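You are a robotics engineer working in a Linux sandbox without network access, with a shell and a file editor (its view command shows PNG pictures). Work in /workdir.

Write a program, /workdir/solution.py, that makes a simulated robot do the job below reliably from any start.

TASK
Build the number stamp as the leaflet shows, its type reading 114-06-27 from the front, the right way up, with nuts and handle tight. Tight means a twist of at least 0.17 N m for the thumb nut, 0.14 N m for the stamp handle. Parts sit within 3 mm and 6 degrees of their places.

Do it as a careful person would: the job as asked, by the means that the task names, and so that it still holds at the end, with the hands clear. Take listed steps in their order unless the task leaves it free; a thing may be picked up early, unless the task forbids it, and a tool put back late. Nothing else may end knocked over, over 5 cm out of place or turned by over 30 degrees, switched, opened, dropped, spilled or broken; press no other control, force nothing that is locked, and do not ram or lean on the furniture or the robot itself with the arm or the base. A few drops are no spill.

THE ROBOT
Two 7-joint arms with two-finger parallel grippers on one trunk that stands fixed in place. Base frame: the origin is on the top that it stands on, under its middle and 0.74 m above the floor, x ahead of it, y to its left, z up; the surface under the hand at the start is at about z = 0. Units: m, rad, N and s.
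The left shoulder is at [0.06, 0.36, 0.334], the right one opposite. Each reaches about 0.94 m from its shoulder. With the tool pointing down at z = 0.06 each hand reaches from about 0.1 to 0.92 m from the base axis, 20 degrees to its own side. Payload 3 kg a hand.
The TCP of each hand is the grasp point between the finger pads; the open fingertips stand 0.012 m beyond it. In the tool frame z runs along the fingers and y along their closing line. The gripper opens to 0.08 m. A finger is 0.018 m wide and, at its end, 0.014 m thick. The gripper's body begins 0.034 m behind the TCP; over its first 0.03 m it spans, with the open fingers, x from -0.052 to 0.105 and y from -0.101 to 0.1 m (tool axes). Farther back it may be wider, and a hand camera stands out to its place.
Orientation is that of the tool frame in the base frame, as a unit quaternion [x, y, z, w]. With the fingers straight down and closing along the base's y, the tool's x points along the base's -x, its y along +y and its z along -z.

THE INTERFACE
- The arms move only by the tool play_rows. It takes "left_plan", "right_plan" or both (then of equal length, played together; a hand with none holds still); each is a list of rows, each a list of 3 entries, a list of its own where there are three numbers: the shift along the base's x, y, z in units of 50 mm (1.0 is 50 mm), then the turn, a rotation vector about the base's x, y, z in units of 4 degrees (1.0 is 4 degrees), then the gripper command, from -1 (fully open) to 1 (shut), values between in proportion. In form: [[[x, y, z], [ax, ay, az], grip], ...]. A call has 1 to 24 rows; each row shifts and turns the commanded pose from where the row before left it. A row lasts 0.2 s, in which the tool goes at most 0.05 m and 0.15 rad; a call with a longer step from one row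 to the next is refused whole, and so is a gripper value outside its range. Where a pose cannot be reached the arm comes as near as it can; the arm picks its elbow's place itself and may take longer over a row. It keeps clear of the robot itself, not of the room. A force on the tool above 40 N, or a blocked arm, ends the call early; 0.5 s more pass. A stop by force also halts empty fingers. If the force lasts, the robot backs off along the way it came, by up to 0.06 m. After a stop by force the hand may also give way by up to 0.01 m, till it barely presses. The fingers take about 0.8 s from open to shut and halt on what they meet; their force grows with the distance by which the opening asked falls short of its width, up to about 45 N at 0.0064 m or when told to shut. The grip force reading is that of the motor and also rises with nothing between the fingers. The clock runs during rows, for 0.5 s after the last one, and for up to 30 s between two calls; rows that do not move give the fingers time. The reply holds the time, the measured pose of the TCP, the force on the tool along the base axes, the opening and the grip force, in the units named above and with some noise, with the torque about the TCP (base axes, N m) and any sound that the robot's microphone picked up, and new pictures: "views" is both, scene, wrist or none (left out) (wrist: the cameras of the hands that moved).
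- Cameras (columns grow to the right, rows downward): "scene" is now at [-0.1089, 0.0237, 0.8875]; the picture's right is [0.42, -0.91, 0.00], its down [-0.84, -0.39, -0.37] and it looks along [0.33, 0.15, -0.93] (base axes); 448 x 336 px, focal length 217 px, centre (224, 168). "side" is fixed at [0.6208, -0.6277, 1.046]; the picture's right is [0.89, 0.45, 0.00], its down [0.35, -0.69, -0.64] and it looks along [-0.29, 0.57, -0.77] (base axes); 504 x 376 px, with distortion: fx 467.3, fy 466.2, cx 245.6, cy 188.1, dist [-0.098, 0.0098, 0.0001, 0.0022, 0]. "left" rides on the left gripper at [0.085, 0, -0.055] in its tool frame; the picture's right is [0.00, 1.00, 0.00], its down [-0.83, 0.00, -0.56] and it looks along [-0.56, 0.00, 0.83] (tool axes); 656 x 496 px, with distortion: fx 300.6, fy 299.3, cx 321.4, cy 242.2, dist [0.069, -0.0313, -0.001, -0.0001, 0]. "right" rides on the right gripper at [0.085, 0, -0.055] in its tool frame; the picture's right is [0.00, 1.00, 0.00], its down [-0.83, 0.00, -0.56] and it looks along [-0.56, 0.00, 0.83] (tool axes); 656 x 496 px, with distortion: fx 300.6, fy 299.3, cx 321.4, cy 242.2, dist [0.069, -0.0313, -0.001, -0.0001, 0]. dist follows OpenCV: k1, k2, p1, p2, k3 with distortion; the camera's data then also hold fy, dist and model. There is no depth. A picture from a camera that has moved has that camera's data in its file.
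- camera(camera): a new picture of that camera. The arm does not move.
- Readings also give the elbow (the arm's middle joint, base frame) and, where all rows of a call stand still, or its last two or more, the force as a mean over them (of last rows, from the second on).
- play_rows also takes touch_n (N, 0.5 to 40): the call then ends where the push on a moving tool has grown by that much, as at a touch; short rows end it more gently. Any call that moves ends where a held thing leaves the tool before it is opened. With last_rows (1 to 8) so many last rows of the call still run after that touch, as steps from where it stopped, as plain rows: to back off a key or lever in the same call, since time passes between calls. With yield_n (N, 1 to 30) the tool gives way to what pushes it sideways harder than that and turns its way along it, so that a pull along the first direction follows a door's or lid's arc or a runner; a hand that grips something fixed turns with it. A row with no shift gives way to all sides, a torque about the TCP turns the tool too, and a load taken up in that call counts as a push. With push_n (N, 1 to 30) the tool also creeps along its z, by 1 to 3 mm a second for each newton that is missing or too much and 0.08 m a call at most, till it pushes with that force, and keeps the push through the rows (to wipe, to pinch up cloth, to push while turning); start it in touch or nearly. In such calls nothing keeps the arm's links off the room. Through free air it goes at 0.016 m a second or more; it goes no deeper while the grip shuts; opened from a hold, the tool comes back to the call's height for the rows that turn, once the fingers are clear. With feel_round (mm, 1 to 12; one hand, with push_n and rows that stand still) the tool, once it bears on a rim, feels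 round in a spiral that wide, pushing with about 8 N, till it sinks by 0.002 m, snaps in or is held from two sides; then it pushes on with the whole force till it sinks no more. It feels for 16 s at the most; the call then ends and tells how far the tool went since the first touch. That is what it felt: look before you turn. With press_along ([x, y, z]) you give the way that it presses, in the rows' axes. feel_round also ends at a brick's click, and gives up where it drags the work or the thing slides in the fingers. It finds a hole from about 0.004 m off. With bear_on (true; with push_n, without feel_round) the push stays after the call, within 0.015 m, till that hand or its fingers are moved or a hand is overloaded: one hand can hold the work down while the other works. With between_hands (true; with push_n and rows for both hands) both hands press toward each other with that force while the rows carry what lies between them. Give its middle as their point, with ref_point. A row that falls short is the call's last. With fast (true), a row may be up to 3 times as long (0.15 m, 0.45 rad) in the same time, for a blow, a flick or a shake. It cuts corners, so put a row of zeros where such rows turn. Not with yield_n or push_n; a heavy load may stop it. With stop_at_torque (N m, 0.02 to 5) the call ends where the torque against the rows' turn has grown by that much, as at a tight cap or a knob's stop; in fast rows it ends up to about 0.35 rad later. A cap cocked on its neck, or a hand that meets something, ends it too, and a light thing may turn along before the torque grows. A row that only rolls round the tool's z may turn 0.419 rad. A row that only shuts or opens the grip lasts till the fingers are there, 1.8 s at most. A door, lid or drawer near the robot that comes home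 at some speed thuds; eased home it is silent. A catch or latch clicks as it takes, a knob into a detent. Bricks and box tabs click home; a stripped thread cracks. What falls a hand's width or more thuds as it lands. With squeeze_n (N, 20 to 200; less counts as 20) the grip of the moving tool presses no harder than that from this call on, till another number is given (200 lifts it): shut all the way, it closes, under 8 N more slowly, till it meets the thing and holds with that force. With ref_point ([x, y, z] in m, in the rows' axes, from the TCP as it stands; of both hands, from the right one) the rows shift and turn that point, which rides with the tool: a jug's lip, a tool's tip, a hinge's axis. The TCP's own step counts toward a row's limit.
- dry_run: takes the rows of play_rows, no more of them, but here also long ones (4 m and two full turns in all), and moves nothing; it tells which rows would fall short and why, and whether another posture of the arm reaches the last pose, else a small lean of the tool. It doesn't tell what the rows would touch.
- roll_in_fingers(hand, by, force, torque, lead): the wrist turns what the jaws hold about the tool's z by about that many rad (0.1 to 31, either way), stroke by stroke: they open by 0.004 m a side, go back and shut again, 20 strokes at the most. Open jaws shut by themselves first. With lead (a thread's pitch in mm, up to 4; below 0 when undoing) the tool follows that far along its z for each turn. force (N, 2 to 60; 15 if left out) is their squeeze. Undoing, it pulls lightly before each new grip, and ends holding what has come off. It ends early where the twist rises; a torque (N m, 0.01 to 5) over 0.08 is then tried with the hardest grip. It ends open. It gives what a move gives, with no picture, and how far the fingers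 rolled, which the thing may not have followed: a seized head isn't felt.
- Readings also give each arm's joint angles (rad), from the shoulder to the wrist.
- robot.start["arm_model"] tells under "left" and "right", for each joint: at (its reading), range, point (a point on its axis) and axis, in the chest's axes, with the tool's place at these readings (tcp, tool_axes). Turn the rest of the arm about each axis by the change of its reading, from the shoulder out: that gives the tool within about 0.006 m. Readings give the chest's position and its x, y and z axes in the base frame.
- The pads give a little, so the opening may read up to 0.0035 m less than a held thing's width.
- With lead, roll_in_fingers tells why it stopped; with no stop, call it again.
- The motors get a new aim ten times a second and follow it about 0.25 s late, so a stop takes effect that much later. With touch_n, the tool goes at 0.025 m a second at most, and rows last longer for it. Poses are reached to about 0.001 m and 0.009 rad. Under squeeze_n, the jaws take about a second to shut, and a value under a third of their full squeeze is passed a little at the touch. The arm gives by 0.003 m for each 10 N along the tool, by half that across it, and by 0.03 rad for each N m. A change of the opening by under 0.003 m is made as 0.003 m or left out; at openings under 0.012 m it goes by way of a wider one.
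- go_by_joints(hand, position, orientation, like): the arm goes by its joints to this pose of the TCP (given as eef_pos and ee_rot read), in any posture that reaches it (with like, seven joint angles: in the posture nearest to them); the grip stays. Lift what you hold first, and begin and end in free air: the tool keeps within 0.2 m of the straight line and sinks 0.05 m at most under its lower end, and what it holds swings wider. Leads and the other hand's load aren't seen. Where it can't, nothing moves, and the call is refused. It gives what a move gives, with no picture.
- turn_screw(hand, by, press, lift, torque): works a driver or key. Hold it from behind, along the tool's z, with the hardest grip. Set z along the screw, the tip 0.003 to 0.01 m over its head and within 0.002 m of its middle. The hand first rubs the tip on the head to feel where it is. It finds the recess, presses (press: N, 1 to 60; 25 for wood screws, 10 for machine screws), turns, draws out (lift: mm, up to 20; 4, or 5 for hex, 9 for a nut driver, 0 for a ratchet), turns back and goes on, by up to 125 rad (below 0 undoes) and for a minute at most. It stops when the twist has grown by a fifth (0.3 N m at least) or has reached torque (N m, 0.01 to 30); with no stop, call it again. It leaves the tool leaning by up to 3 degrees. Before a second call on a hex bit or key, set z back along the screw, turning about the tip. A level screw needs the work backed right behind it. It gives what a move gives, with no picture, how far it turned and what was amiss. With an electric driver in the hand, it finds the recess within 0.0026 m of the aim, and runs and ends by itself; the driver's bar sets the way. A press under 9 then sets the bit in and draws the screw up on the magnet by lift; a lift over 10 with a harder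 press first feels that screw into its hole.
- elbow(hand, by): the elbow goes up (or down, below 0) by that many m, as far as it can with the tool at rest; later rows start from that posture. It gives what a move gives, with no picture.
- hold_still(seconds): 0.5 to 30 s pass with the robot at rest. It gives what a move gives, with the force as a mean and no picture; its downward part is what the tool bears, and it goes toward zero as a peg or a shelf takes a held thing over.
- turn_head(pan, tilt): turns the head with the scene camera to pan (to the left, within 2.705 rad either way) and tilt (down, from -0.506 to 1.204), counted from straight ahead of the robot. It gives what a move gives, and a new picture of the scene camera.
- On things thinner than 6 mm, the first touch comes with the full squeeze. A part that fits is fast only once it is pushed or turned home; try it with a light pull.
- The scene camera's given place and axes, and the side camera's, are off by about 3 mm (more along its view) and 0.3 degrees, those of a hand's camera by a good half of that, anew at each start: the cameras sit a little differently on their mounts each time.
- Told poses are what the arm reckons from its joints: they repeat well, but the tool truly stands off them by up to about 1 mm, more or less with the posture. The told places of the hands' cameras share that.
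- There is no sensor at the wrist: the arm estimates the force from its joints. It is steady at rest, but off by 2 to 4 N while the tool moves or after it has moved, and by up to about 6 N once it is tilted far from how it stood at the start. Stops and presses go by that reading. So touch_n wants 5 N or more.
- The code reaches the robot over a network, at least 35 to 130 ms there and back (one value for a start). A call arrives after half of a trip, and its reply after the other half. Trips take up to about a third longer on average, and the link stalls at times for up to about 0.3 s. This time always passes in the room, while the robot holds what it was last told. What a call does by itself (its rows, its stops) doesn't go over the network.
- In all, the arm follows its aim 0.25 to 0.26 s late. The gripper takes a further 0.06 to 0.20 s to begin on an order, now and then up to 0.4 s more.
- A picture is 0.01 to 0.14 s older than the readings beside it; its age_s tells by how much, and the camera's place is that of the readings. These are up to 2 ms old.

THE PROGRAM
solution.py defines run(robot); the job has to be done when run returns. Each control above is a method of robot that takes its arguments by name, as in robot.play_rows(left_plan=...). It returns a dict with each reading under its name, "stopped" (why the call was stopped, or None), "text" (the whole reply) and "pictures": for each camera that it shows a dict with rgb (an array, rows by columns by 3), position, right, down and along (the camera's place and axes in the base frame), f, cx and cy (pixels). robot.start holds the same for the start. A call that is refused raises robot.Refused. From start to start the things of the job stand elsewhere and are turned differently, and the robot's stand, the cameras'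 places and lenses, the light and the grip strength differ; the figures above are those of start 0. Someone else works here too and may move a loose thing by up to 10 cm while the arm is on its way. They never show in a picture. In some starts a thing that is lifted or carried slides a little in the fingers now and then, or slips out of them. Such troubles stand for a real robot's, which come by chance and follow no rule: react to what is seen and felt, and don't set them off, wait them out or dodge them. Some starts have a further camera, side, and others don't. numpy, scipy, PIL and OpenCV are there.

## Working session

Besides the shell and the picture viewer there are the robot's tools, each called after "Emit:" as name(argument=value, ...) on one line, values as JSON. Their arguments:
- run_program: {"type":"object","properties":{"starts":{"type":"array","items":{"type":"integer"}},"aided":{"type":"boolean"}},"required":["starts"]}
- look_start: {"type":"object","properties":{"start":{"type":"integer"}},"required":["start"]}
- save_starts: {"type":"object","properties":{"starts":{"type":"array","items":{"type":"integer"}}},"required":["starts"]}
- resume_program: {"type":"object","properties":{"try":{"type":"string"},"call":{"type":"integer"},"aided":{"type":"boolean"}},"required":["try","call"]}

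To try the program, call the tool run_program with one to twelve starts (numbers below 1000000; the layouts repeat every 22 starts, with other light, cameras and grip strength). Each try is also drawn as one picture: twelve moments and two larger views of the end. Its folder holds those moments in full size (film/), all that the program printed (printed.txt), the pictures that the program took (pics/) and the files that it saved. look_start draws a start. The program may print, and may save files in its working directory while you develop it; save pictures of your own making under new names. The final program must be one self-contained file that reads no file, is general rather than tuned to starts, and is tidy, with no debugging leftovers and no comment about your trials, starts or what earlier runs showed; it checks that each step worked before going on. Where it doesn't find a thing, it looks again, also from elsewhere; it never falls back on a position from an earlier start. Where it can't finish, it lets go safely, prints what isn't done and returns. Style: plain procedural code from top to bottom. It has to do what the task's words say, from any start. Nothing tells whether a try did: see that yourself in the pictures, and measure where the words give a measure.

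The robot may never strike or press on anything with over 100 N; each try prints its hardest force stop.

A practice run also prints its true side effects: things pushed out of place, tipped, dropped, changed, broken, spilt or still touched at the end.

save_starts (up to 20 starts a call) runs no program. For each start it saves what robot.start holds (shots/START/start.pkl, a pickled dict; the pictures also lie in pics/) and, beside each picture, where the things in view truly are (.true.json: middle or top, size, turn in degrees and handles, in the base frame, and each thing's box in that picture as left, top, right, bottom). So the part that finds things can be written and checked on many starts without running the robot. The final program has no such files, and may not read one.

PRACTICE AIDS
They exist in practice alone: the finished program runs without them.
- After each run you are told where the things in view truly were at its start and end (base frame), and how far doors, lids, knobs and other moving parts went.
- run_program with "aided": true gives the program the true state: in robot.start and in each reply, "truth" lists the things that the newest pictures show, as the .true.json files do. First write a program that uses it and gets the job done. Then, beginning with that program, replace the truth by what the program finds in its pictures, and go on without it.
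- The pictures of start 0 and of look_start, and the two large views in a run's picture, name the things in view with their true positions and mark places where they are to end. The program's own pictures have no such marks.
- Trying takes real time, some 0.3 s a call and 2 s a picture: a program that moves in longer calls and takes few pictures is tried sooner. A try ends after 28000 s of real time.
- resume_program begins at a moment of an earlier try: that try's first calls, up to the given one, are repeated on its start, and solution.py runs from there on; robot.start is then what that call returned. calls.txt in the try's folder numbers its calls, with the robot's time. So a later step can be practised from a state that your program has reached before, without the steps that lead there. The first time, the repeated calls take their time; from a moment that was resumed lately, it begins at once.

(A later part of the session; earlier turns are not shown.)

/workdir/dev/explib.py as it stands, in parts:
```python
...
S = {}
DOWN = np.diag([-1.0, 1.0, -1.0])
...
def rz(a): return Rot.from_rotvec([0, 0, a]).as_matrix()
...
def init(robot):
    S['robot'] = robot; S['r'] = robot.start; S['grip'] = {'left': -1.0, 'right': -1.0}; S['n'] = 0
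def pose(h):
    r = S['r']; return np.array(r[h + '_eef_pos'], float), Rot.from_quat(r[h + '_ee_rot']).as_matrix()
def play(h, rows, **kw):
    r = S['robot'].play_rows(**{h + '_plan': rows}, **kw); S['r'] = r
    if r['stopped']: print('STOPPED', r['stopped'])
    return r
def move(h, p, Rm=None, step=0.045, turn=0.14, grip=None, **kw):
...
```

View /tmp/a.png

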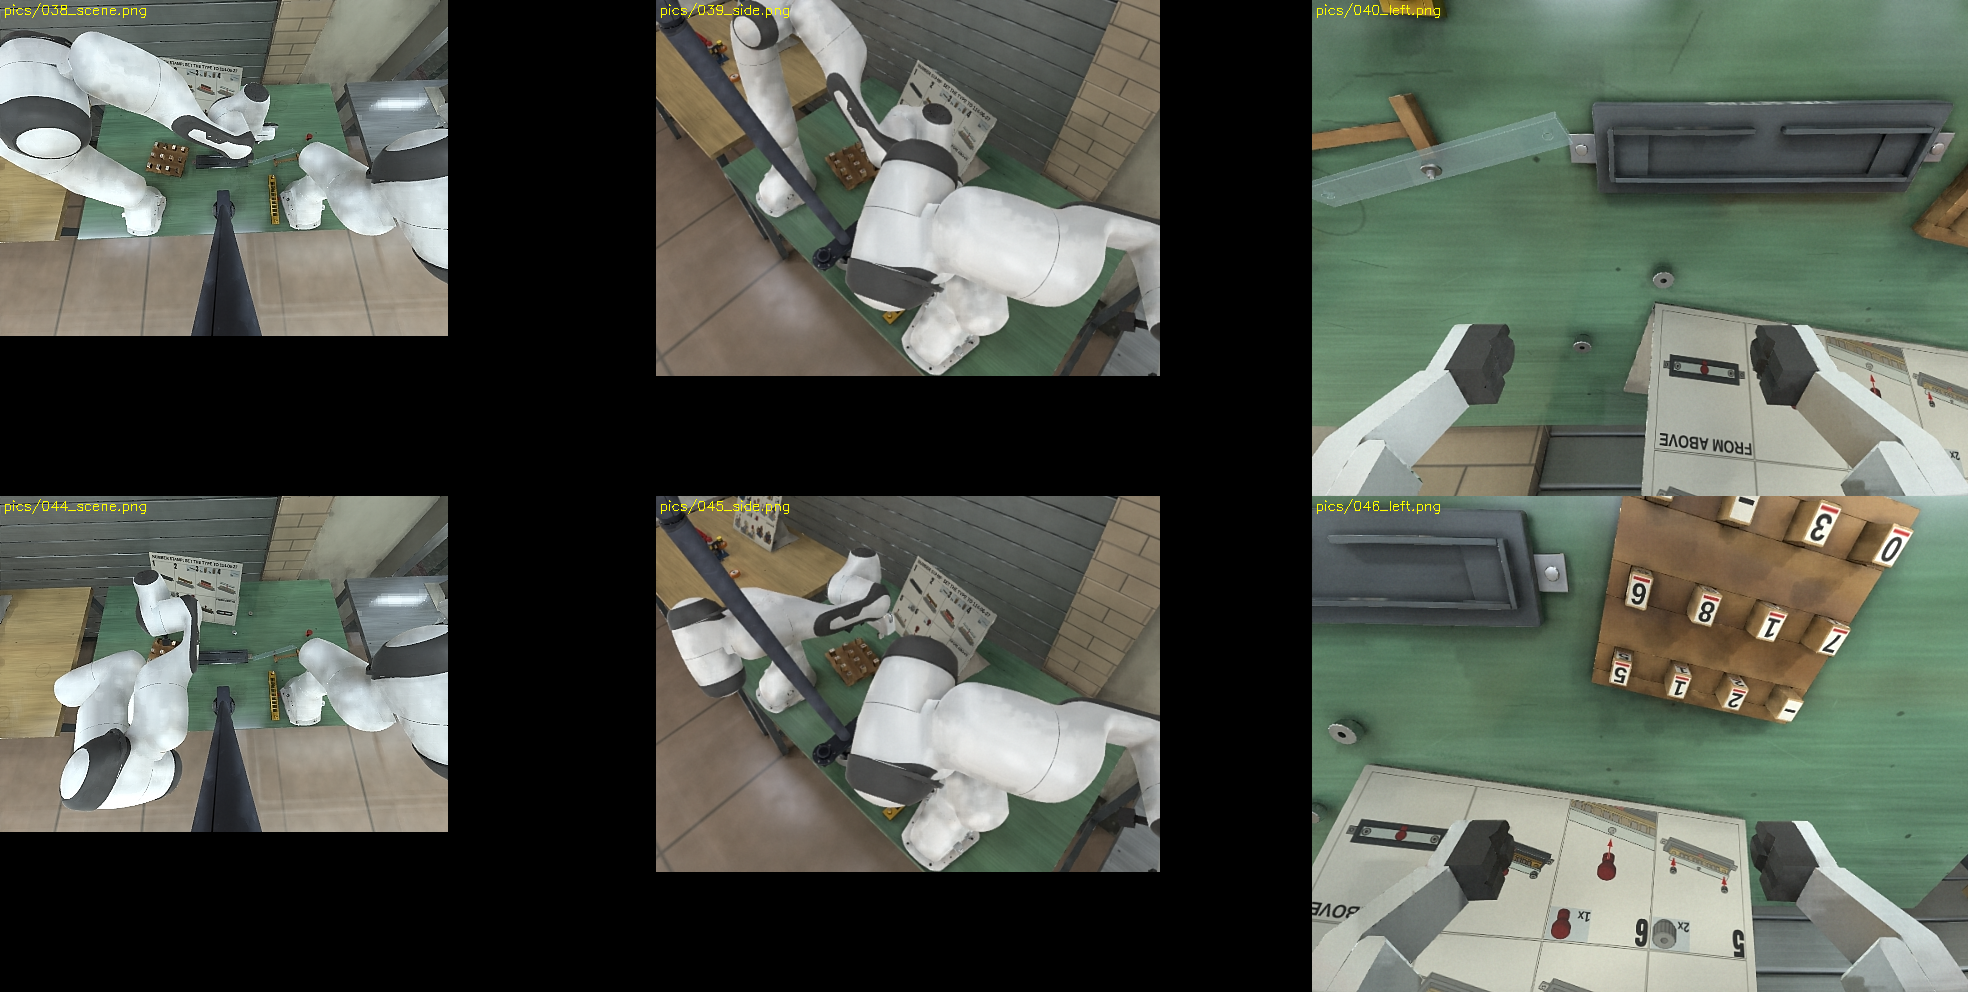

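```bash
cd /workdir/dev; cat > e3.py <<'EOF'
import time
def goj(h, p, Rm, like=None):
    kw = {} if like is None else {'like': like}
    try:
        r = S['robot'].go_by_joints(hand=h, position=list(p), orientation=list(Rot.from_matrix(Rm).as_quat()), **kw)
        S['r'] = r
        return True
    except S['robot'].Refused as e:
        print('REFUSED', h, p, e); return False
LOG = []
def probe(h, a, b, Rm):
    sg = 1 if h == 'left' else -1
    move(h, a + [0, 0, 0.0], Rm)
    p, Rn = pose(h)
    if np.linalg.norm(p - a) > 0.004: 
        print('start not reached', a, p)
    d = np.array(b) - p
    rows = [[list(d / 24 / 0.05), [0, 0, 0], -1]] * 24
    t = S['robot'].dry_run(**{h + '_plan': rows})['text']
    r = play(h, rows)
    LOG.append(dict(h=h, a=a, b=b, R=Rm, dry=t, text=r['text'], ql=r['left_joint angles'], qr=r['right_joint angles'], p=r[h + '_eef_pos']))
    print(h, a.round(3), np.round(b, 3), r[h + '_eef_pos'], t[t.find('('):][:70], [k for k in r if 'short' in k or 'reach' in k])
    move(h, a)
def run(robot):
    init(robot); t0 = time.time()
    move('right', [0.4, -0.5, 0.35])
    move('right', [0.15, -0.72, 0.35], rz(-1.3) @ DOWN)
    move('left', [0.35, 0.0, 0.35])
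    move('left', [0.3, -0.15, 0.2])
    B = np.array([0.06, -0.36, 0])
    for z in [0.05, 0.12]:
      for ang in [0.5, 1.0]:
        u = np.array([np.cos(ang), np.sin(ang), 0])
        for yaw in [0, 0.8, 1.57, -0.8, -1.57]:
            for tilt in [0, 0.5]:
                Rm = Rot.from_rotvec(np.cross([0, 0, 1], u) * tilt).as_matrix() @ rz(yaw) @ DOWN
                probe('left', B + 0.28 * u + [0, 0, z + 0.03 * tilt], B + 0.08 * u + [0, 0, z + 0.03 * tilt], Rm)
    for z in [0.05, 0.15]:
      for ang in [-0.1, -0.7]:
        u = np.array([np.cos(ang), np.sin(ang), 0])
        for yaw in [0, -0.8, -1.57]:
            probe('left', 0.22 * u + [0, 0, z], 0.02 * u + [0, 0, z], rz(yaw) @ DOWN)
    move('left', [0.3, 0.0, 0.3], DOWN); move('left', [0.35, 0.5, 0.3], DOWN); move('left', [0.15, 0.72, 0.35], rz(1.3) @ DOWN)
    move('right', [0.4, -0.5, 0.3], DOWN); move('right', [0.35, -0.2, 0.2], DOWN)
    for z in [0.05]:
      for ang in [0.7, 0.1]:
        u = np.array([np.cos(ang), np.sin(ang), 0])
        for yaw in [0, 0.8, 1.57, -0.8, -1.57]:
            for tilt in [0, 0.3, 0.6]:
                Rm = Rot.from_rotvec(np.cross([0, 0, 1], u) * tilt).as_matrix() @ rz(yaw + ang) @ DOWN
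                probe('right', B + 0.3 * u + [0, 0, z + 0.05 * tilt], B + 0.08 * u + [0, 0, z + 0.05 * tilt], Rm)
    pickle.dump(LOG, open('log.pkl', 'wb'))
    print(LOG[3]['text'], time.time() - t0)
EOF
cat explib.py e3.py > ../solution.py
```

```text
(no output)
```

Emit:
run_program(starts=[20], aided=true)

```text
start 20: the program ran to its end; ended at 469 s after 337 calls; force stops 0; side effects: none; picture: runs/006_start20/film.png
truly, at the start (base frame, m): stamp frame middle [0.133, -0.09, 0.023], turned -111.0 degrees; number type middle [0.338, 0.383, 0.023], turned -57.0 degrees; number type middle [0.41, 0.375, 0.023], turned -57.0 degrees; number type middle [0.34, 0.276, 0.023], turned -57.0 degrees; dash type middle [0.36, 0.452, 0.023], turned -57.0 degrees; number type middle [0.266, 0.392, 0.023], turned -57.0 degrees; number type middle [0.387, 0.306, 0.023], turned -57.0 degrees; dash type middle [0.315, 0.314, 0.023], turned -57.0 degrees; number type middle [0.385, 0.413, 0.023], turned -57.0 degrees; number type middle [0.313, 0.422, 0.023], turned -57.0 degrees; stamp cover middle [0.46, -0.259, 0.008], turned 105.0 degrees; thumb nut middle [0.292, 0.07, 0.008], turned -46.0 degrees; thumb nut middle [0.294, -0.003, 0.008], turned 130.0 degrees; stamp handle middle [0.369, -0.133, 0.018], turned -91.0 degrees; stamp leaflet middle [0.588, 0.142, 0.133], turned -92.0 degrees; spare type middle [0.362, 0.345, 0.023], turned -57.0 degrees
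truly, at the end (base frame, m): stamp frame middle [0.133, -0.09, 0.023], turned -111.0 degrees; number type middle [0.338, 0.383, 0.023], turned -57.0 degrees; number type middle [0.41, 0.375, 0.023], turned -57.0 degrees; number type middle [0.34, 0.276, 0.023], turned -57.0 degrees; dash type middle [0.36, 0.452, 0.023], turned -57.0 degrees; number type middle [0.266, 0.392, 0.023], turned -57.0 degrees; number type middle [0.387, 0.306, 0.023], turned -57.0 degrees; dash type middle [0.315, 0.314, 0.023], turned -57.0 degrees; number type middle [0.385, 0.413, 0.023], turned -57.0 degrees; number type middle [0.313, 0.422, 0.023], turned -57.0 degrees; stamp cover middle [0.46, -0.259, 0.008], turned 105.0 degrees; thumb nut middle [0.292, 0.07, 0.008], turned -46.0 degrees; thumb nut middle [0.294, -0.003, 0.008], turned 130.0 degrees; stamp handle middle [0.369, -0.133, 0.018], turned -91.0 degrees; cover rest middle [0.29, -0.19, 0.006], turned -90.0 degrees
.005 m an ['right hand out of reach, approached as far as the arm can']
start not reached [ 0.35850125 -0.33004998  0.065     ] [ 0.2748 -0.3281  0.0597]
right [ 0.359 -0.33   0.065] [ 0.14  -0.352  0.065] [0.2715, -0.3288, 0.0585] (row 2: joint 4 at its end (1 is at the shoulder); short by 0.005 m an ['right hand out of reach, approached as far as the arm can']
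start not reached [ 0.35850125 -0.33004998  0.08      ] [ 0.2738 -0.3289  0.0584]
right [ 0.359 -0.33   0.08 ] [ 0.14  -0.352  0.08 ] [0.2708, -0.329, 0.0592] (row 2: joint 4 at its end (1 is at the shoulder); short by 0.005 m an ['right hand out of reach, approached as far as the arm can']
start not reached [ 0.35850125 -0.33004998  0.05      ] [ 0.2708 -0.3289  0.0592]
right [ 0.359 -0.33   0.05 ] [ 0.14  -0.352  0.05 ] [0.27, -0.3292, 0.058] (row 1: joint 4 at its end (1 is at the shoulder); short by 0.005 m an ['right hand out of reach, approached as far as the arm can']
start not reached [ 0.35850125 -0.33004998  0.065     ] [ 0.27   -0.3293  0.058 ]
right [ 0.359 -0.33   0.065] [ 0.14  -0.352  0.065] [0.27, -0.3293, 0.058] (row 1: joint 4 at its end (1 is at the shoulder); short by 0.004 m an ['right hand out of reach, approached as far as the arm can']
start not reached [ 0.35850125 -0.33004998  0.08      ] [ 0.27   -0.3293  0.058 ]
right [ 0.359 -0.33   0.08 ] [ 0.14  -0.352  0.08 ] [0.27, -0.3293, 0.058] (row 1: joint 4 at its end (1 is at the shoulder); short by 0.006 m an ['right hand out of reach, approached as far as the arm can']
clock: 32.8
left_eef_pos: [0.2184, -0.2738, 0.0649]
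left_ee_rot: [-0.378, 0.893, -0.022, -0.244]
left_contact_force: [2.8, -0.7, 0.7]
left_moment: [0.38, 0.31, -0.11]
left_opening: 0.08
left_grasp_force: 0.1
left_joint angles: [-1.595, -0.738, 2.796, 1.773, 1.038, 0.86, 1.311]
left_elbow: [0.094, 0.0912, 0.515]
left hand out of reach, approached as far as the arm can: row 13 (row 13: the arm would meet the other arm; short by 0.008 m and 0.0 rad)
right_eef_pos: [0.15, -0.7188, 0.35]
right_ee_rot: [0.606, 0.796, -0.001, -0.002]
right_contact_force: [-2.2, -0.6, 0.4]
right_moment: [0.16, -0.24, 0.1]
right_opening: 0.08
right_grasp_force: 0.1
right_joint angles: [-0.518, -0.754, -0.696, 2.55, -0.482, 1.255, 0.4]
right_elbow: [-0.1139, -0.322, 0.608]
left joints allow a turn about the tool's z of: [4.887, 0.0]
chest position: [-0.0002, 0.0002, 0.334]
chest axes: [[1.0, 0.0, 0.0], [0.0, 1.0, 0.0], [0.0, 0.0, 1.0]]
head pan, tilt: [0.028, 1.166] 295.22301411628723
```

```bash
cd /workdir/runs/006*; cut -c1-200 printed.txt
```

```text
left [ 0.306 -0.226  0.05 ] [ 0.13  -0.322  0.05 ] [0.2592, -0.2517, 0.0495] (row 7: the arm would meet the other arm; short by 0.006 m and 0.0 rad ['left hand out of reach, approached as far as the a
left [ 0.306 -0.226  0.065] [ 0.13  -0.322  0.065] [0.2252, -0.2702, 0.0649] (row 12: the arm would meet the other arm; short by 0.008 m and 0.0 ra ['left hand out of reach, approached as far as the a
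left [ 0.306 -0.226  0.05 ] [ 0.13  -0.322  0.05 ] [0.2628, -0.2494, 0.0497] (row 7: the arm would meet the other arm; short by 0.008 m and 0.0 rad ['left hand out of reach, approached as far as the a
left [ 0.306 -0.226  0.065] [ 0.13  -0.322  0.065] [0.2184, -0.2738, 0.0649] (row 13: the arm would meet the other arm; short by 0.008 m and 0.0 ra ['left hand out of reach, approached as far as the a
left [ 0.306 -0.226  0.05 ] [ 0.13  -0.322  0.05 ] [0.3055, -0.2261, 0.0528] (row 1: the arm would meet the other arm; short by 0.008 m and 0.0 rad ['left hand out of reach, approached as far as the a
left [ 0.306 -0.226  0.065] [ 0.13  -0.322  0.065] [0.2308, -0.2669, 0.0648] (row 11: the arm would meet the other arm; short by 0.006 m and 0.0 ra ['left hand out of reach, approached as far as the a
left [ 0.306 -0.226  0.05 ] [ 0.13  -0.322  0.05 ] [0.2618, -0.2492, 0.0492] (row 7: the arm would meet the other arm; short by 0.008 m and 0.0 rad ['left hand out of reach, approached as far as the a
left [ 0.306 -0.226  0.065] [ 0.13  -0.322  0.065] [0.225, -0.2705, 0.0653] (row 12: the arm would meet the other arm; short by 0.008 m and 0.0 ra ['left hand out of reach, approached as far as the ar
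left [ 0.306 -0.226  0.05 ] [ 0.13  -0.322  0.05 ] [0.2694, -0.2458, 0.0505] (row 6: the arm would meet the other arm; short by 0.008 m and 0.0 rad ['left hand out of reach, approached as far as the a
left [ 0.306 -0.226  0.065] [ 0.13  -0.322  0.065] [0.2252, -0.2702, 0.0648] (row 12: the arm would meet the other arm; short by 0.008 m and 0.0 ra ['left hand out of reach, approached as far as the a
left [ 0.211 -0.124  0.05 ] [ 0.103 -0.293  0.05 ] [0.1658, -0.1944, 0.0498] (row 11: the arm would meet the robot's body; short by 0.008 m and 0.0 ['left hand out of reach, approached as far as the a
left [ 0.211 -0.124  0.065] [ 0.103 -0.293  0.065] [0.1617, -0.2019, 0.0648] (row 12: the arm would meet the other arm; short by 0.007 m and 0.0 ra ['left hand out of reach, approached as far as the a
left [ 0.211 -0.124  0.05 ] [ 0.103 -0.293  0.05 ] [0.1756, -0.1797, 0.0502] (row 9: the arm would meet the robot's body; short by 0.008 m and 0.0  ['left hand out of reach, approached as far as the a
left [ 0.211 -0.124  0.065] [ 0.103 -0.293  0.065] [0.1613, -0.202, 0.0651] (row 12: the arm would meet the other arm; short by 0.008 m and 0.0 ra ['left hand out of reach, approached as far as the ar
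left [ 0.211 -0.124  0.05 ] [ 0.103 -0.293  0.05 ] [0.2108, -0.1244, 0.0516] (row 1: the arm would meet the robot's body; short by 0.008 m and 0.0  ['left hand out of reach, approached as far as the a
left [ 0.211 -0.124  0.065] [ 0.103 -0.293  0.065] [0.1608, -0.2036, 0.065] (row 12: the arm would meet the other arm; short by 0.006 m and 0.0 ra ['left hand out of reach, approached as far as the ar
left [ 0.211 -0.124  0.05 ] [ 0.103 -0.293  0.05 ] [0.1703, -0.1876, 0.0503] (row 10: the arm would meet the robot's body; short by 0.007 m and 0.0 ['left hand out of reach, approached as far as the a
left [ 0.211 -0.124  0.065] [ 0.103 -0.293  0.065] [0.1619, -0.2023, 0.0645] (row 12: the arm would meet the other arm; short by 0.007 m and 0.0 ra ['left hand out of reach, approached as far as the a
left [ 0.211 -0.124  0.05 ] [ 0.103 -0.293  0.05 ] [0.1604, -0.2035, 0.05] (row 12: the arm would meet the other arm; short by 0.006 m and 0.0 ra ['left hand out of reach, approached as far as the arm
left [ 0.211 -0.124  0.065] [ 0.103 -0.293  0.065] [0.1608, -0.2018, 0.0646] (row 12: the arm would meet the other arm; short by 0.007 m and 0.0 ra ['left hand out of reach, approached as far as the a
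start not reached [ 0.30572312 -0.22576085  0.12      ] [ 0.2791 -0.1972  0.1043]
left [ 0.306 -0.226  0.12 ] [ 0.13  -0.322  0.12 ] [0.2405, -0.2288, 0.1086] (row 7: the arm would meet the other arm; short by 0.006 m and 0.0 rad ['left hand out of reach, approached as far as the a
left [ 0.306 -0.226  0.135] [ 0.13  -0.322  0.135] [0.2241, -0.2706, 0.1356] (row 12: the arm would meet the other arm; short by 0.006 m and 0.0 ra ['left hand out of reach, approached as far as the a
left [ 0.306 -0.226  0.12 ] [ 0.13  -0.322  0.12 ] [0.2831, -0.2377, 0.1216] (row 4: the arm would meet the other arm; short by 0.008 m and 0.0 rad ['left hand out of reach, approached as far as the a
left [ 0.306 -0.226  0.135] [ 0.13  -0.322  0.135] [0.2245, -0.27, 0.1358] (row 12: the arm would meet the other arm; short by 0.007 m and 0.0 ra ['left hand out of reach, approached as far as the arm
left [ 0.306 -0.226  0.12 ] [ 0.13  -0.322  0.12 ] [0.3066, -0.2253, 0.1229] (row 1: the arm would meet the other arm; short by 0.008 m and 0.0 rad ['left hand out of reach, approached as far as the a
left [ 0.306 -0.226  0.135] [ 0.13  -0.322  0.135] [0.2256, -0.2698, 0.1344] (row 12: the arm would meet the other arm; short by 0.008 m and 0.0 ra ['left hand out of reach, approached as far as the a
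left [ 0.306 -0.226  0.12 ] [ 0.13  -0.322  0.12 ] [0.2909, -0.2334, 0.1189] (row 3: the arm would meet the other arm; short by 0.008 m and 0.0 rad ['left hand out of reach, approached as far as the a
left [ 0.306 -0.226  0.135] [ 0.13  -0.322  0.135] [0.224, -0.2711, 0.135] (row 12: the arm would meet the other arm; short by 0.006 m and 0.0 ra ['left hand out of reach, approached as far as the arm
left [ 0.306 -0.226  0.12 ] [ 0.13  -0.322  0.12 ] [0.2907, -0.2347, 0.12] (row 3: the arm would meet the other arm; short by 0.008 m and 0.0 rad ['left hand out of reach, approached as far as the arm
left [ 0.306 -0.226  0.135] [ 0.13  -0.322  0.135] [0.2231, -0.2713, 0.1348] (row 12: the arm would meet the other arm; short by 0.005 m and 0.0 ra ['left hand out of reach, approached as far as the a
left [ 0.211 -0.124  0.12 ] [ 0.103 -0.293  0.12 ] [0.167, -0.1943, 0.1196] (row 11: the arm would meet the other arm; short by 0.008 m and 0.0 ra ['left hand out of reach, approached as far as the ar
left [ 0.211 -0.124  0.135] [ 0.103 -0.293  0.135] [0.163, -0.2003, 0.1343] (row 12: the arm would meet the other arm; short by 0.008 m and 0.0 ra ['left hand out of reach, approached as far as the ar
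left [ 0.211 -0.124  0.12 ] [ 0.103 -0.293  0.12 ] [0.1671, -0.1941, 0.1194] (row 11: the arm would meet the other arm; short by 0.008 m and 0.0 ra ['left hand out of reach, approached as far as the a
left [ 0.211 -0.124  0.135] [ 0.103 -0.293  0.135] [0.1634, -0.2004, 0.1345] (row 12: the arm would meet the other arm; short by 0.008 m and 0.0 ra ['left hand out of reach, approached as far as the a
left [ 0.211 -0.124  0.12 ] [ 0.103 -0.293  0.12 ] [0.2113, -0.1261, 0.1216] (row 1: the arm would meet the robot's body; short by 0.007 m and 0.0  ['left hand out of reach, approached as far as the a
left [ 0.211 -0.124  0.135] [ 0.103 -0.293  0.135] [0.1639, -0.1989, 0.1349] (row 11: the arm would meet the other arm; short by 0.004 m and 0.0 ra ['left hand out of reach, approached as far as the a
left [ 0.211 -0.124  0.12 ] [ 0.103 -0.293  0.12 ] [0.1656, -0.1946, 0.119] (row 11: the arm would meet the other arm; short by 0.008 m and 0.0 ra ['left hand out of reach, approached as far as the ar
left [ 0.211 -0.124  0.135] [ 0.103 -0.293  0.135] [0.1632, -0.2003, 0.1348] (row 12: the arm would meet the other arm; short by 0.008 m and 0.0 ra ['left hand out of reach, approached as far as the a
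left [ 0.211 -0.124  0.12 ] [ 0.103 -0.293  0.12 ] [0.1699, -0.1892, 0.1199] (row 10: the arm would meet the other arm; short by 0.006 m and 0.0 ra ['left hand out of reach, approached as far as the a
left [ 0.211 -0.124  0.135] [ 0.103 -0.293  0.135] [0.1639, -0.1997, 0.134] (row 12: the arm would meet the other arm; short by 0.008 m and 0.0 ra ['left hand out of reach, approached as far as the ar
left [ 0.219 -0.022  0.05 ] [ 0.02  -0.002  0.05 ] [0.1588, -0.0168, 0.0506] (row 8: the arm would meet the robot's body; short by 0.007 m and 0.0  ['left hand out of reach, approached as far as the a
left [ 0.219 -0.022  0.05 ] [ 0.02  -0.002  0.05 ] [0.1483, -0.0145, 0.0501] (row 9: the arm would meet the robot's body; short by 0.004 m and 0.0  ['left hand out of reach, approached as far as the a
left [ 0.219 -0.022  0.05 ] [ 0.02  -0.002  0.05 ] [0.1552, -0.016, 0.0503] (row 8: the arm would meet the robot's body; short by 0.003 m and 0.0  ['left hand out of reach, approached as far as the ar
left [ 0.168 -0.142  0.05 ] [ 0.015 -0.013  0.05 ] [0.1217, -0.1033, 0.0498] (row 8: the arm would meet the robot's body; short by 0.007 m and 0.0  ['left hand out of reach, approached as far as the a
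left [ 0.168 -0.142  0.05 ] [ 0.015 -0.013  0.05 ] [0.1263, -0.107, 0.05] (row 7: the arm would meet the robot's body; short by 0.004 m and 0.0  ['left hand out of reach, approached as far as the arm 
left [ 0.168 -0.142  0.05 ] [ 0.015 -0.013  0.05 ] [0.1255, -0.1063, 0.0507] (row 7: the arm would meet the robot's body; short by 0.003 m and 0.0  ['left hand out of reach, approached as far as the a
left [ 0.219 -0.022  0.15 ] [ 0.02  -0.002  0.15 ] [0.1028, -0.0104, 0.1501] (row 15: the arm would meet the robot's body; short by 0.008 m and 0.0 ['left hand out of reach, approached as far as the a
left [ 0.219 -0.022  0.15 ] [ 0.02  -0.002  0.15 ] [0.0305, -0.0041, 0.1503] (row 23: the arm would meet the robot's body; short by 0.003 m and 0.0 ['left hand out of reach, approached as far as the a
left [ 0.219 -0.022  0.15 ] [ 0.02  -0.002  0.15 ] [0.1001, -0.0104, 0.1504] (row 15: the arm would meet the robot's body; short by 0.005 m and 0.0 ['left hand out of reach, approached as far as the a
left [ 0.168 -0.142  0.15 ] [ 0.015 -0.013  0.15 ] [0.0321, -0.0251, 0.1501] (row 22: the arm would meet the robot's body; short by 0.003 m and 0.0 ['left hand out of reach, approached as far as the a
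left [ 0.168 -0.142  0.15 ] [ 0.015 -0.013  0.15 ] [0.0789, -0.0652, 0.1499] (row 15: the arm would meet the robot's body; short by 0.007 m and 0.0 ['left hand out of reach, approached as far as the a
left [ 0.168 -0.142  0.15 ] [ 0.015 -0.013  0.15 ] [0.0459, -0.0394, 0.1508] (row 20: the arm would meet the robot's body; short by 0.007 m and 0.0 ['left hand out of reach, approached as far as the a
right [ 0.289 -0.167  0.05 ] [ 0.121 -0.308  0.05 ] [0.2261, -0.2214, 0.0496] (row 10: the arm would meet the robot's body; short by 0.008 m and 0.0 ['right hand out of reach, approached as far as the
right [ 0.289 -0.167  0.065] [ 0.121 -0.308  0.065] [0.2043, -0.2383, 0.0653] (row 13: joint 4 at its end (1 is at the shoulder); short by 0.008 m a ['right hand out of reach, approached as far as the
start not reached [ 0.28945266 -0.16673469  0.08      ] [ 0.2531 -0.1971  0.0652]
right [ 0.289 -0.167  0.08 ] [ 0.121 -0.308  0.08 ] [0.2049, -0.2378, 0.0701] (row 10: joint 4 at its end (1 is at the shoulder); short by 0.009 m a ['right hand out of reach, approached as far as the
right [ 0.289 -0.167  0.05 ] [ 0.121 -0.308  0.05 ] [0.2361, -0.2108, 0.0506] (row 8: joint 4 at its end (1 is at the shoulder); short by 0.005 m an ['right hand out of reach, approached as far as the
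right [ 0.289 -0.167  0.065] [ 0.121 -0.308  0.065] [0.2043, -0.2375, 0.0653] (row 13: joint 4 at its end (1 is at the shoulder); short by 0.008 m a ['right hand out of reach, approached as far as the
start not reached [ 0.28945266 -0.16673469  0.08      ] [ 0.2523 -0.1985  0.0651]
right [ 0.289 -0.167  0.08 ] [ 0.121 -0.308  0.08 ] [0.2054, -0.2374, 0.0699] (row 9: joint 4 at its end (1 is at the shoulder); short by 0.004 m an ['right hand out of reach, approached as far as the
right [ 0.289 -0.167  0.05 ] [ 0.121 -0.308  0.05 ] [0.232, -0.2157, 0.0497] (row 9: joint 4 at its end (1 is at the shoulder); short by 0.007 m an ['right hand out of reach, approached as far as the 
right [ 0.289 -0.167  0.065] [ 0.121 -0.308  0.065] [0.2046, -0.2383, 0.0651] (row 13: joint 4 at its end (1 is at the shoulder); short by 0.008 m a ['right hand out of reach, approached as far as the
start not reached [ 0.28945266 -0.16673469  0.08      ] [ 0.253  -0.1971  0.0651]
right [ 0.289 -0.167  0.08 ] [ 0.121 -0.308  0.08 ] [0.205, -0.2373, 0.0702] (row 10: joint 4 at its end (1 is at the shoulder); short by 0.009 m a ['right hand out of reach, approached as far as the 
right [ 0.289 -0.167  0.05 ] [ 0.121 -0.308  0.05 ] [0.2374, -0.2101, 0.0505] (row 8: joint 4 at its end (1 is at the shoulder); short by 0.005 m an ['right hand out of reach, approached as far as the
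right [ 0.289 -0.167  0.065] [ 0.121 -0.308  0.065] [0.2035, -0.2379, 0.0654] (row 13: joint 4 at its end (1 is at the shoulder); short by 0.008 m a ['right hand out of reach, approached as far as the
start not reached [ 0.28945266 -0.16673469  0.08      ] [ 0.2528 -0.1974  0.0651]
right [ 0.289 -0.167  0.08 ] [ 0.121 -0.308  0.08 ] [0.2039, -0.2378, 0.0695] (row 10: joint 4 at its end (1 is at the shoulder); short by 0.009 m a ['right hand out of reach, approached as far as the
right [ 0.289 -0.167  0.05 ] [ 0.121 -0.308  0.05 ] [0.2364, -0.2117, 0.05] (row 8: joint 4 at its end (1 is at the shoulder); short by 0.005 m an ['right hand out of reach, approached as far as the a
right [ 0.289 -0.167  0.065] [ 0.121 -0.308  0.065] [0.2043, -0.2379, 0.0656] (row 13: joint 4 at its end (1 is at the shoulder); short by 0.008 m a ['right hand out of reach, approached as far as the
start not reached [ 0.28945266 -0.16673469  0.08      ] [ 0.252  -0.1985  0.0654]
right [ 0.289 -0.167  0.08 ] [ 0.121 -0.308  0.08 ] [0.2044, -0.2374, 0.0707] (row 9: joint 4 at its end (1 is at the shoulder); short by 0.003 m an ['right hand out of reach, approached as far as the
start not reached [ 0.35850125 -0.33004998  0.05      ] [ 0.2963 -0.2533  0.0649]
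right [ 0.359 -0.33   0.05 ] [ 0.14  -0.352  0.05 ] [0.2583, -0.2775, 0.0606] (row 7: joint 4 at its end (1 is at the shoulder); short by 0.009 m an ['right hand out of reach, approached as far as the
start not reached [ 0.35850125 -0.33004998  0.065     ] [ 0.2928 -0.2958  0.0567]
right [ 0.359 -0.33   0.065] [ 0.14  -0.352  0.065] [0.2679, -0.3045, 0.0577] (row 5: joint 4 at its end (1 is at the shoulder); short by 0.008 m an ['right hand out of reach, approached as far as the
start not reached [ 0.35850125 -0.33004998  0.08      ] [ 0.2856 -0.3093  0.0592]
right [ 0.359 -0.33   0.08 ] [ 0.14  -0.352  0.08 ] [0.272, -0.3139, 0.0611] (row 3: joint 4 at its end (1 is at the shoulder); short by 0.005 m an ['right hand out of reach, approached as far as the 
start not reached [ 0.35850125 -0.33004998  0.05      ] [ 0.2872 -0.3161  0.0642]
right [ 0.359 -0.33   0.05 ] [ 0.14  -0.352  0.05 ] [0.274, -0.32, 0.0625] (row 3: joint 4 at its end (1 is at the shoulder); short by 0.006 m an ['right hand out of reach, approached as far as the ar
start not reached [ 0.35850125 -0.33004998  0.065     ] [ 0.282  -0.3204  0.0614]
right [ 0.359 -0.33   0.065] [ 0.14  -0.352  0.065] [0.2738, -0.3224, 0.0614] (row 2: joint 4 at its end (1 is at the shoulder); short by 0.004 m an ['right hand out of reach, approached as far as the
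start not reached [ 0.35850125 -0.33004998  0.08      ] [ 0.2807 -0.323   0.0611]
right [ 0.359 -0.33   0.08 ] [ 0.14  -0.352  0.08 ] [0.274, -0.3242, 0.0622] (row 2: joint 4 at its end (1 is at the shoulder); short by 0.006 m an ['right hand out of reach, approached as far as the 
start not reached [ 0.35850125 -0.33004998  0.05      ] [ 0.2806 -0.3248  0.0632]
right [ 0.359 -0.33   0.05 ] [ 0.14  -0.352  0.05 ] [0.2745, -0.3262, 0.0616] (row 2: joint 4 at its end (1 is at the shoulder); short by 0.006 m an ['right hand out of reach, approached as far as the
start not reached [ 0.35850125 -0.33004998  0.065     ] [ 0.2796 -0.3259  0.0614]
right [ 0.359 -0.33   0.065] [ 0.14  -0.352  0.065] [0.2739, -0.3271, 0.0604] (row 2: joint 4 at its end (1 is at the shoulder); short by 0.007 m an ['right hand out of reach, approached as far as the
start not reached [ 0.35850125 -0.33004998  0.08      ] [ 0.2769 -0.3275  0.0611]
right [ 0.359 -0.33   0.08 ] [ 0.14  -0.352  0.08 ] [0.2739, -0.3275, 0.0608] (row 2: joint 4 at its end (1 is at the shoulder); short by 0.005 m an ['right hand out of reach, approached as far as the
start not reached [ 0.35850125 -0.33004998  0.05      ] [ 0.2761 -0.3276  0.0615]
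right [ 0.359 -0.33   0.05 ] [ 0.14  -0.352  0.05 ] [0.2724, -0.3278, 0.0603] (row 2: joint 4 at its end (1 is at the shoulder); short by 0.005 m an ['right hand out of reach, approached as far as the
start not reached [ 0.35850125 -0.33004998  0.065     ] [ 0.2748 -0.3281  0.0597]
right [ 0.359 -0.33   0.065] [ 0.14  -0.352  0.065] [0.2715, -0.3288, 0.0585] (row 2: joint 4 at its end (1 is at the shoulder); short by 0.005 m an ['right hand out of reach, approached as far as the
start not reached [ 0.35850125 -0.33004998  0.08      ] [ 0.2738 -0.3289  0.0584]
right [ 0.359 -0.33   0.08 ] [ 0.14  -0.352  0.08 ] [0.2708, -0.329, 0.0592] (row 2: joint 4 at its end (1 is at the shoulder); short by 0.005 m an ['right hand out of reach, approached as far as the 
start not reached [ 0.35850125 -0.33004998  0.05      ] [ 0.2708 -0.3289  0.0592]
right [ 0.359 -0.33   0.05 ] [ 0.14  -0.352  0.05 ] [0.27, -0.3292, 0.058] (row 1: joint 4 at its end (1 is at the shoulder); short by 0.005 m an ['right hand out of reach, approached as far as the ar
start not reached [ 0.35850125 -0.33004998  0.065     ] [ 0.27   -0.3293  0.058 ]
right [ 0.359 -0.33   0.065] [ 0.14  -0.352  0.065] [0.27, -0.3293, 0.058] (row 1: joint 4 at its end (1 is at the shoulder); short by 0.004 m an ['right hand out of reach, approached as far as the ar
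start not reached [ 0.35850125 -0.33004998  0.08      ] [ 0.27   -0.3293  0.058 ]
right [ 0.359 -0.33   0.08 ] [ 0.14  -0.352  0.08 ] [0.27, -0.3293, 0.058] (row 1: joint 4 at its end (1 is at the shoulder); short by 0.006 m an ['right hand out of reach, approached as far as the ar
clock: 32.8
left_eef_pos: [0.2184, -0.2738, 0.0649]
left_ee_rot: [-0.378, 0.893, -0.022, -0.244]
left_contact_force: [2.8, -0.7, 0.7]
left_moment: [0.38, 0.31, -0.11]
left_opening: 0.08
left_grasp_force: 0.1
left_joint angles: [-1.595, -0.738, 2.796, 1.773, 1.038, 0.86, 1.311]
left_elbow: [0.094, 0.0912, 0.515]
left hand out of reach, approached as far as the arm can: row 13 (row 13: the arm would meet the other arm; short by 0.008 m and 0.0 rad)
right_eef_pos: [0.15, -0.7188, 0.35]
right_ee_rot: [0.606, 0.796, -0.001, -0.002]
right_contact_force: [-2.2, -0.6, 0.4]
right_moment: [0.16, -0.24, 0.1]
right_opening: 0.08
right_grasp_force: 0.1
right_joint angles: [-0.518, -0.754, -0.696, 2.55, -0.482, 1.255, 0.4]
right_elbow: [-0.1139, -0.322, 0.608]
left joints allow a turn about the tool's z of: [4.887, 0.0]
chest position: [-0.0002, 0.0002, 0.334]
chest axes: [[1.0, 0.0, 0.0], [0.0, 1.0, 0.0], [0.0, 0.0, 1.0]]
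head pan, tilt: [0.028, 1.166] 295.22301411628723
```

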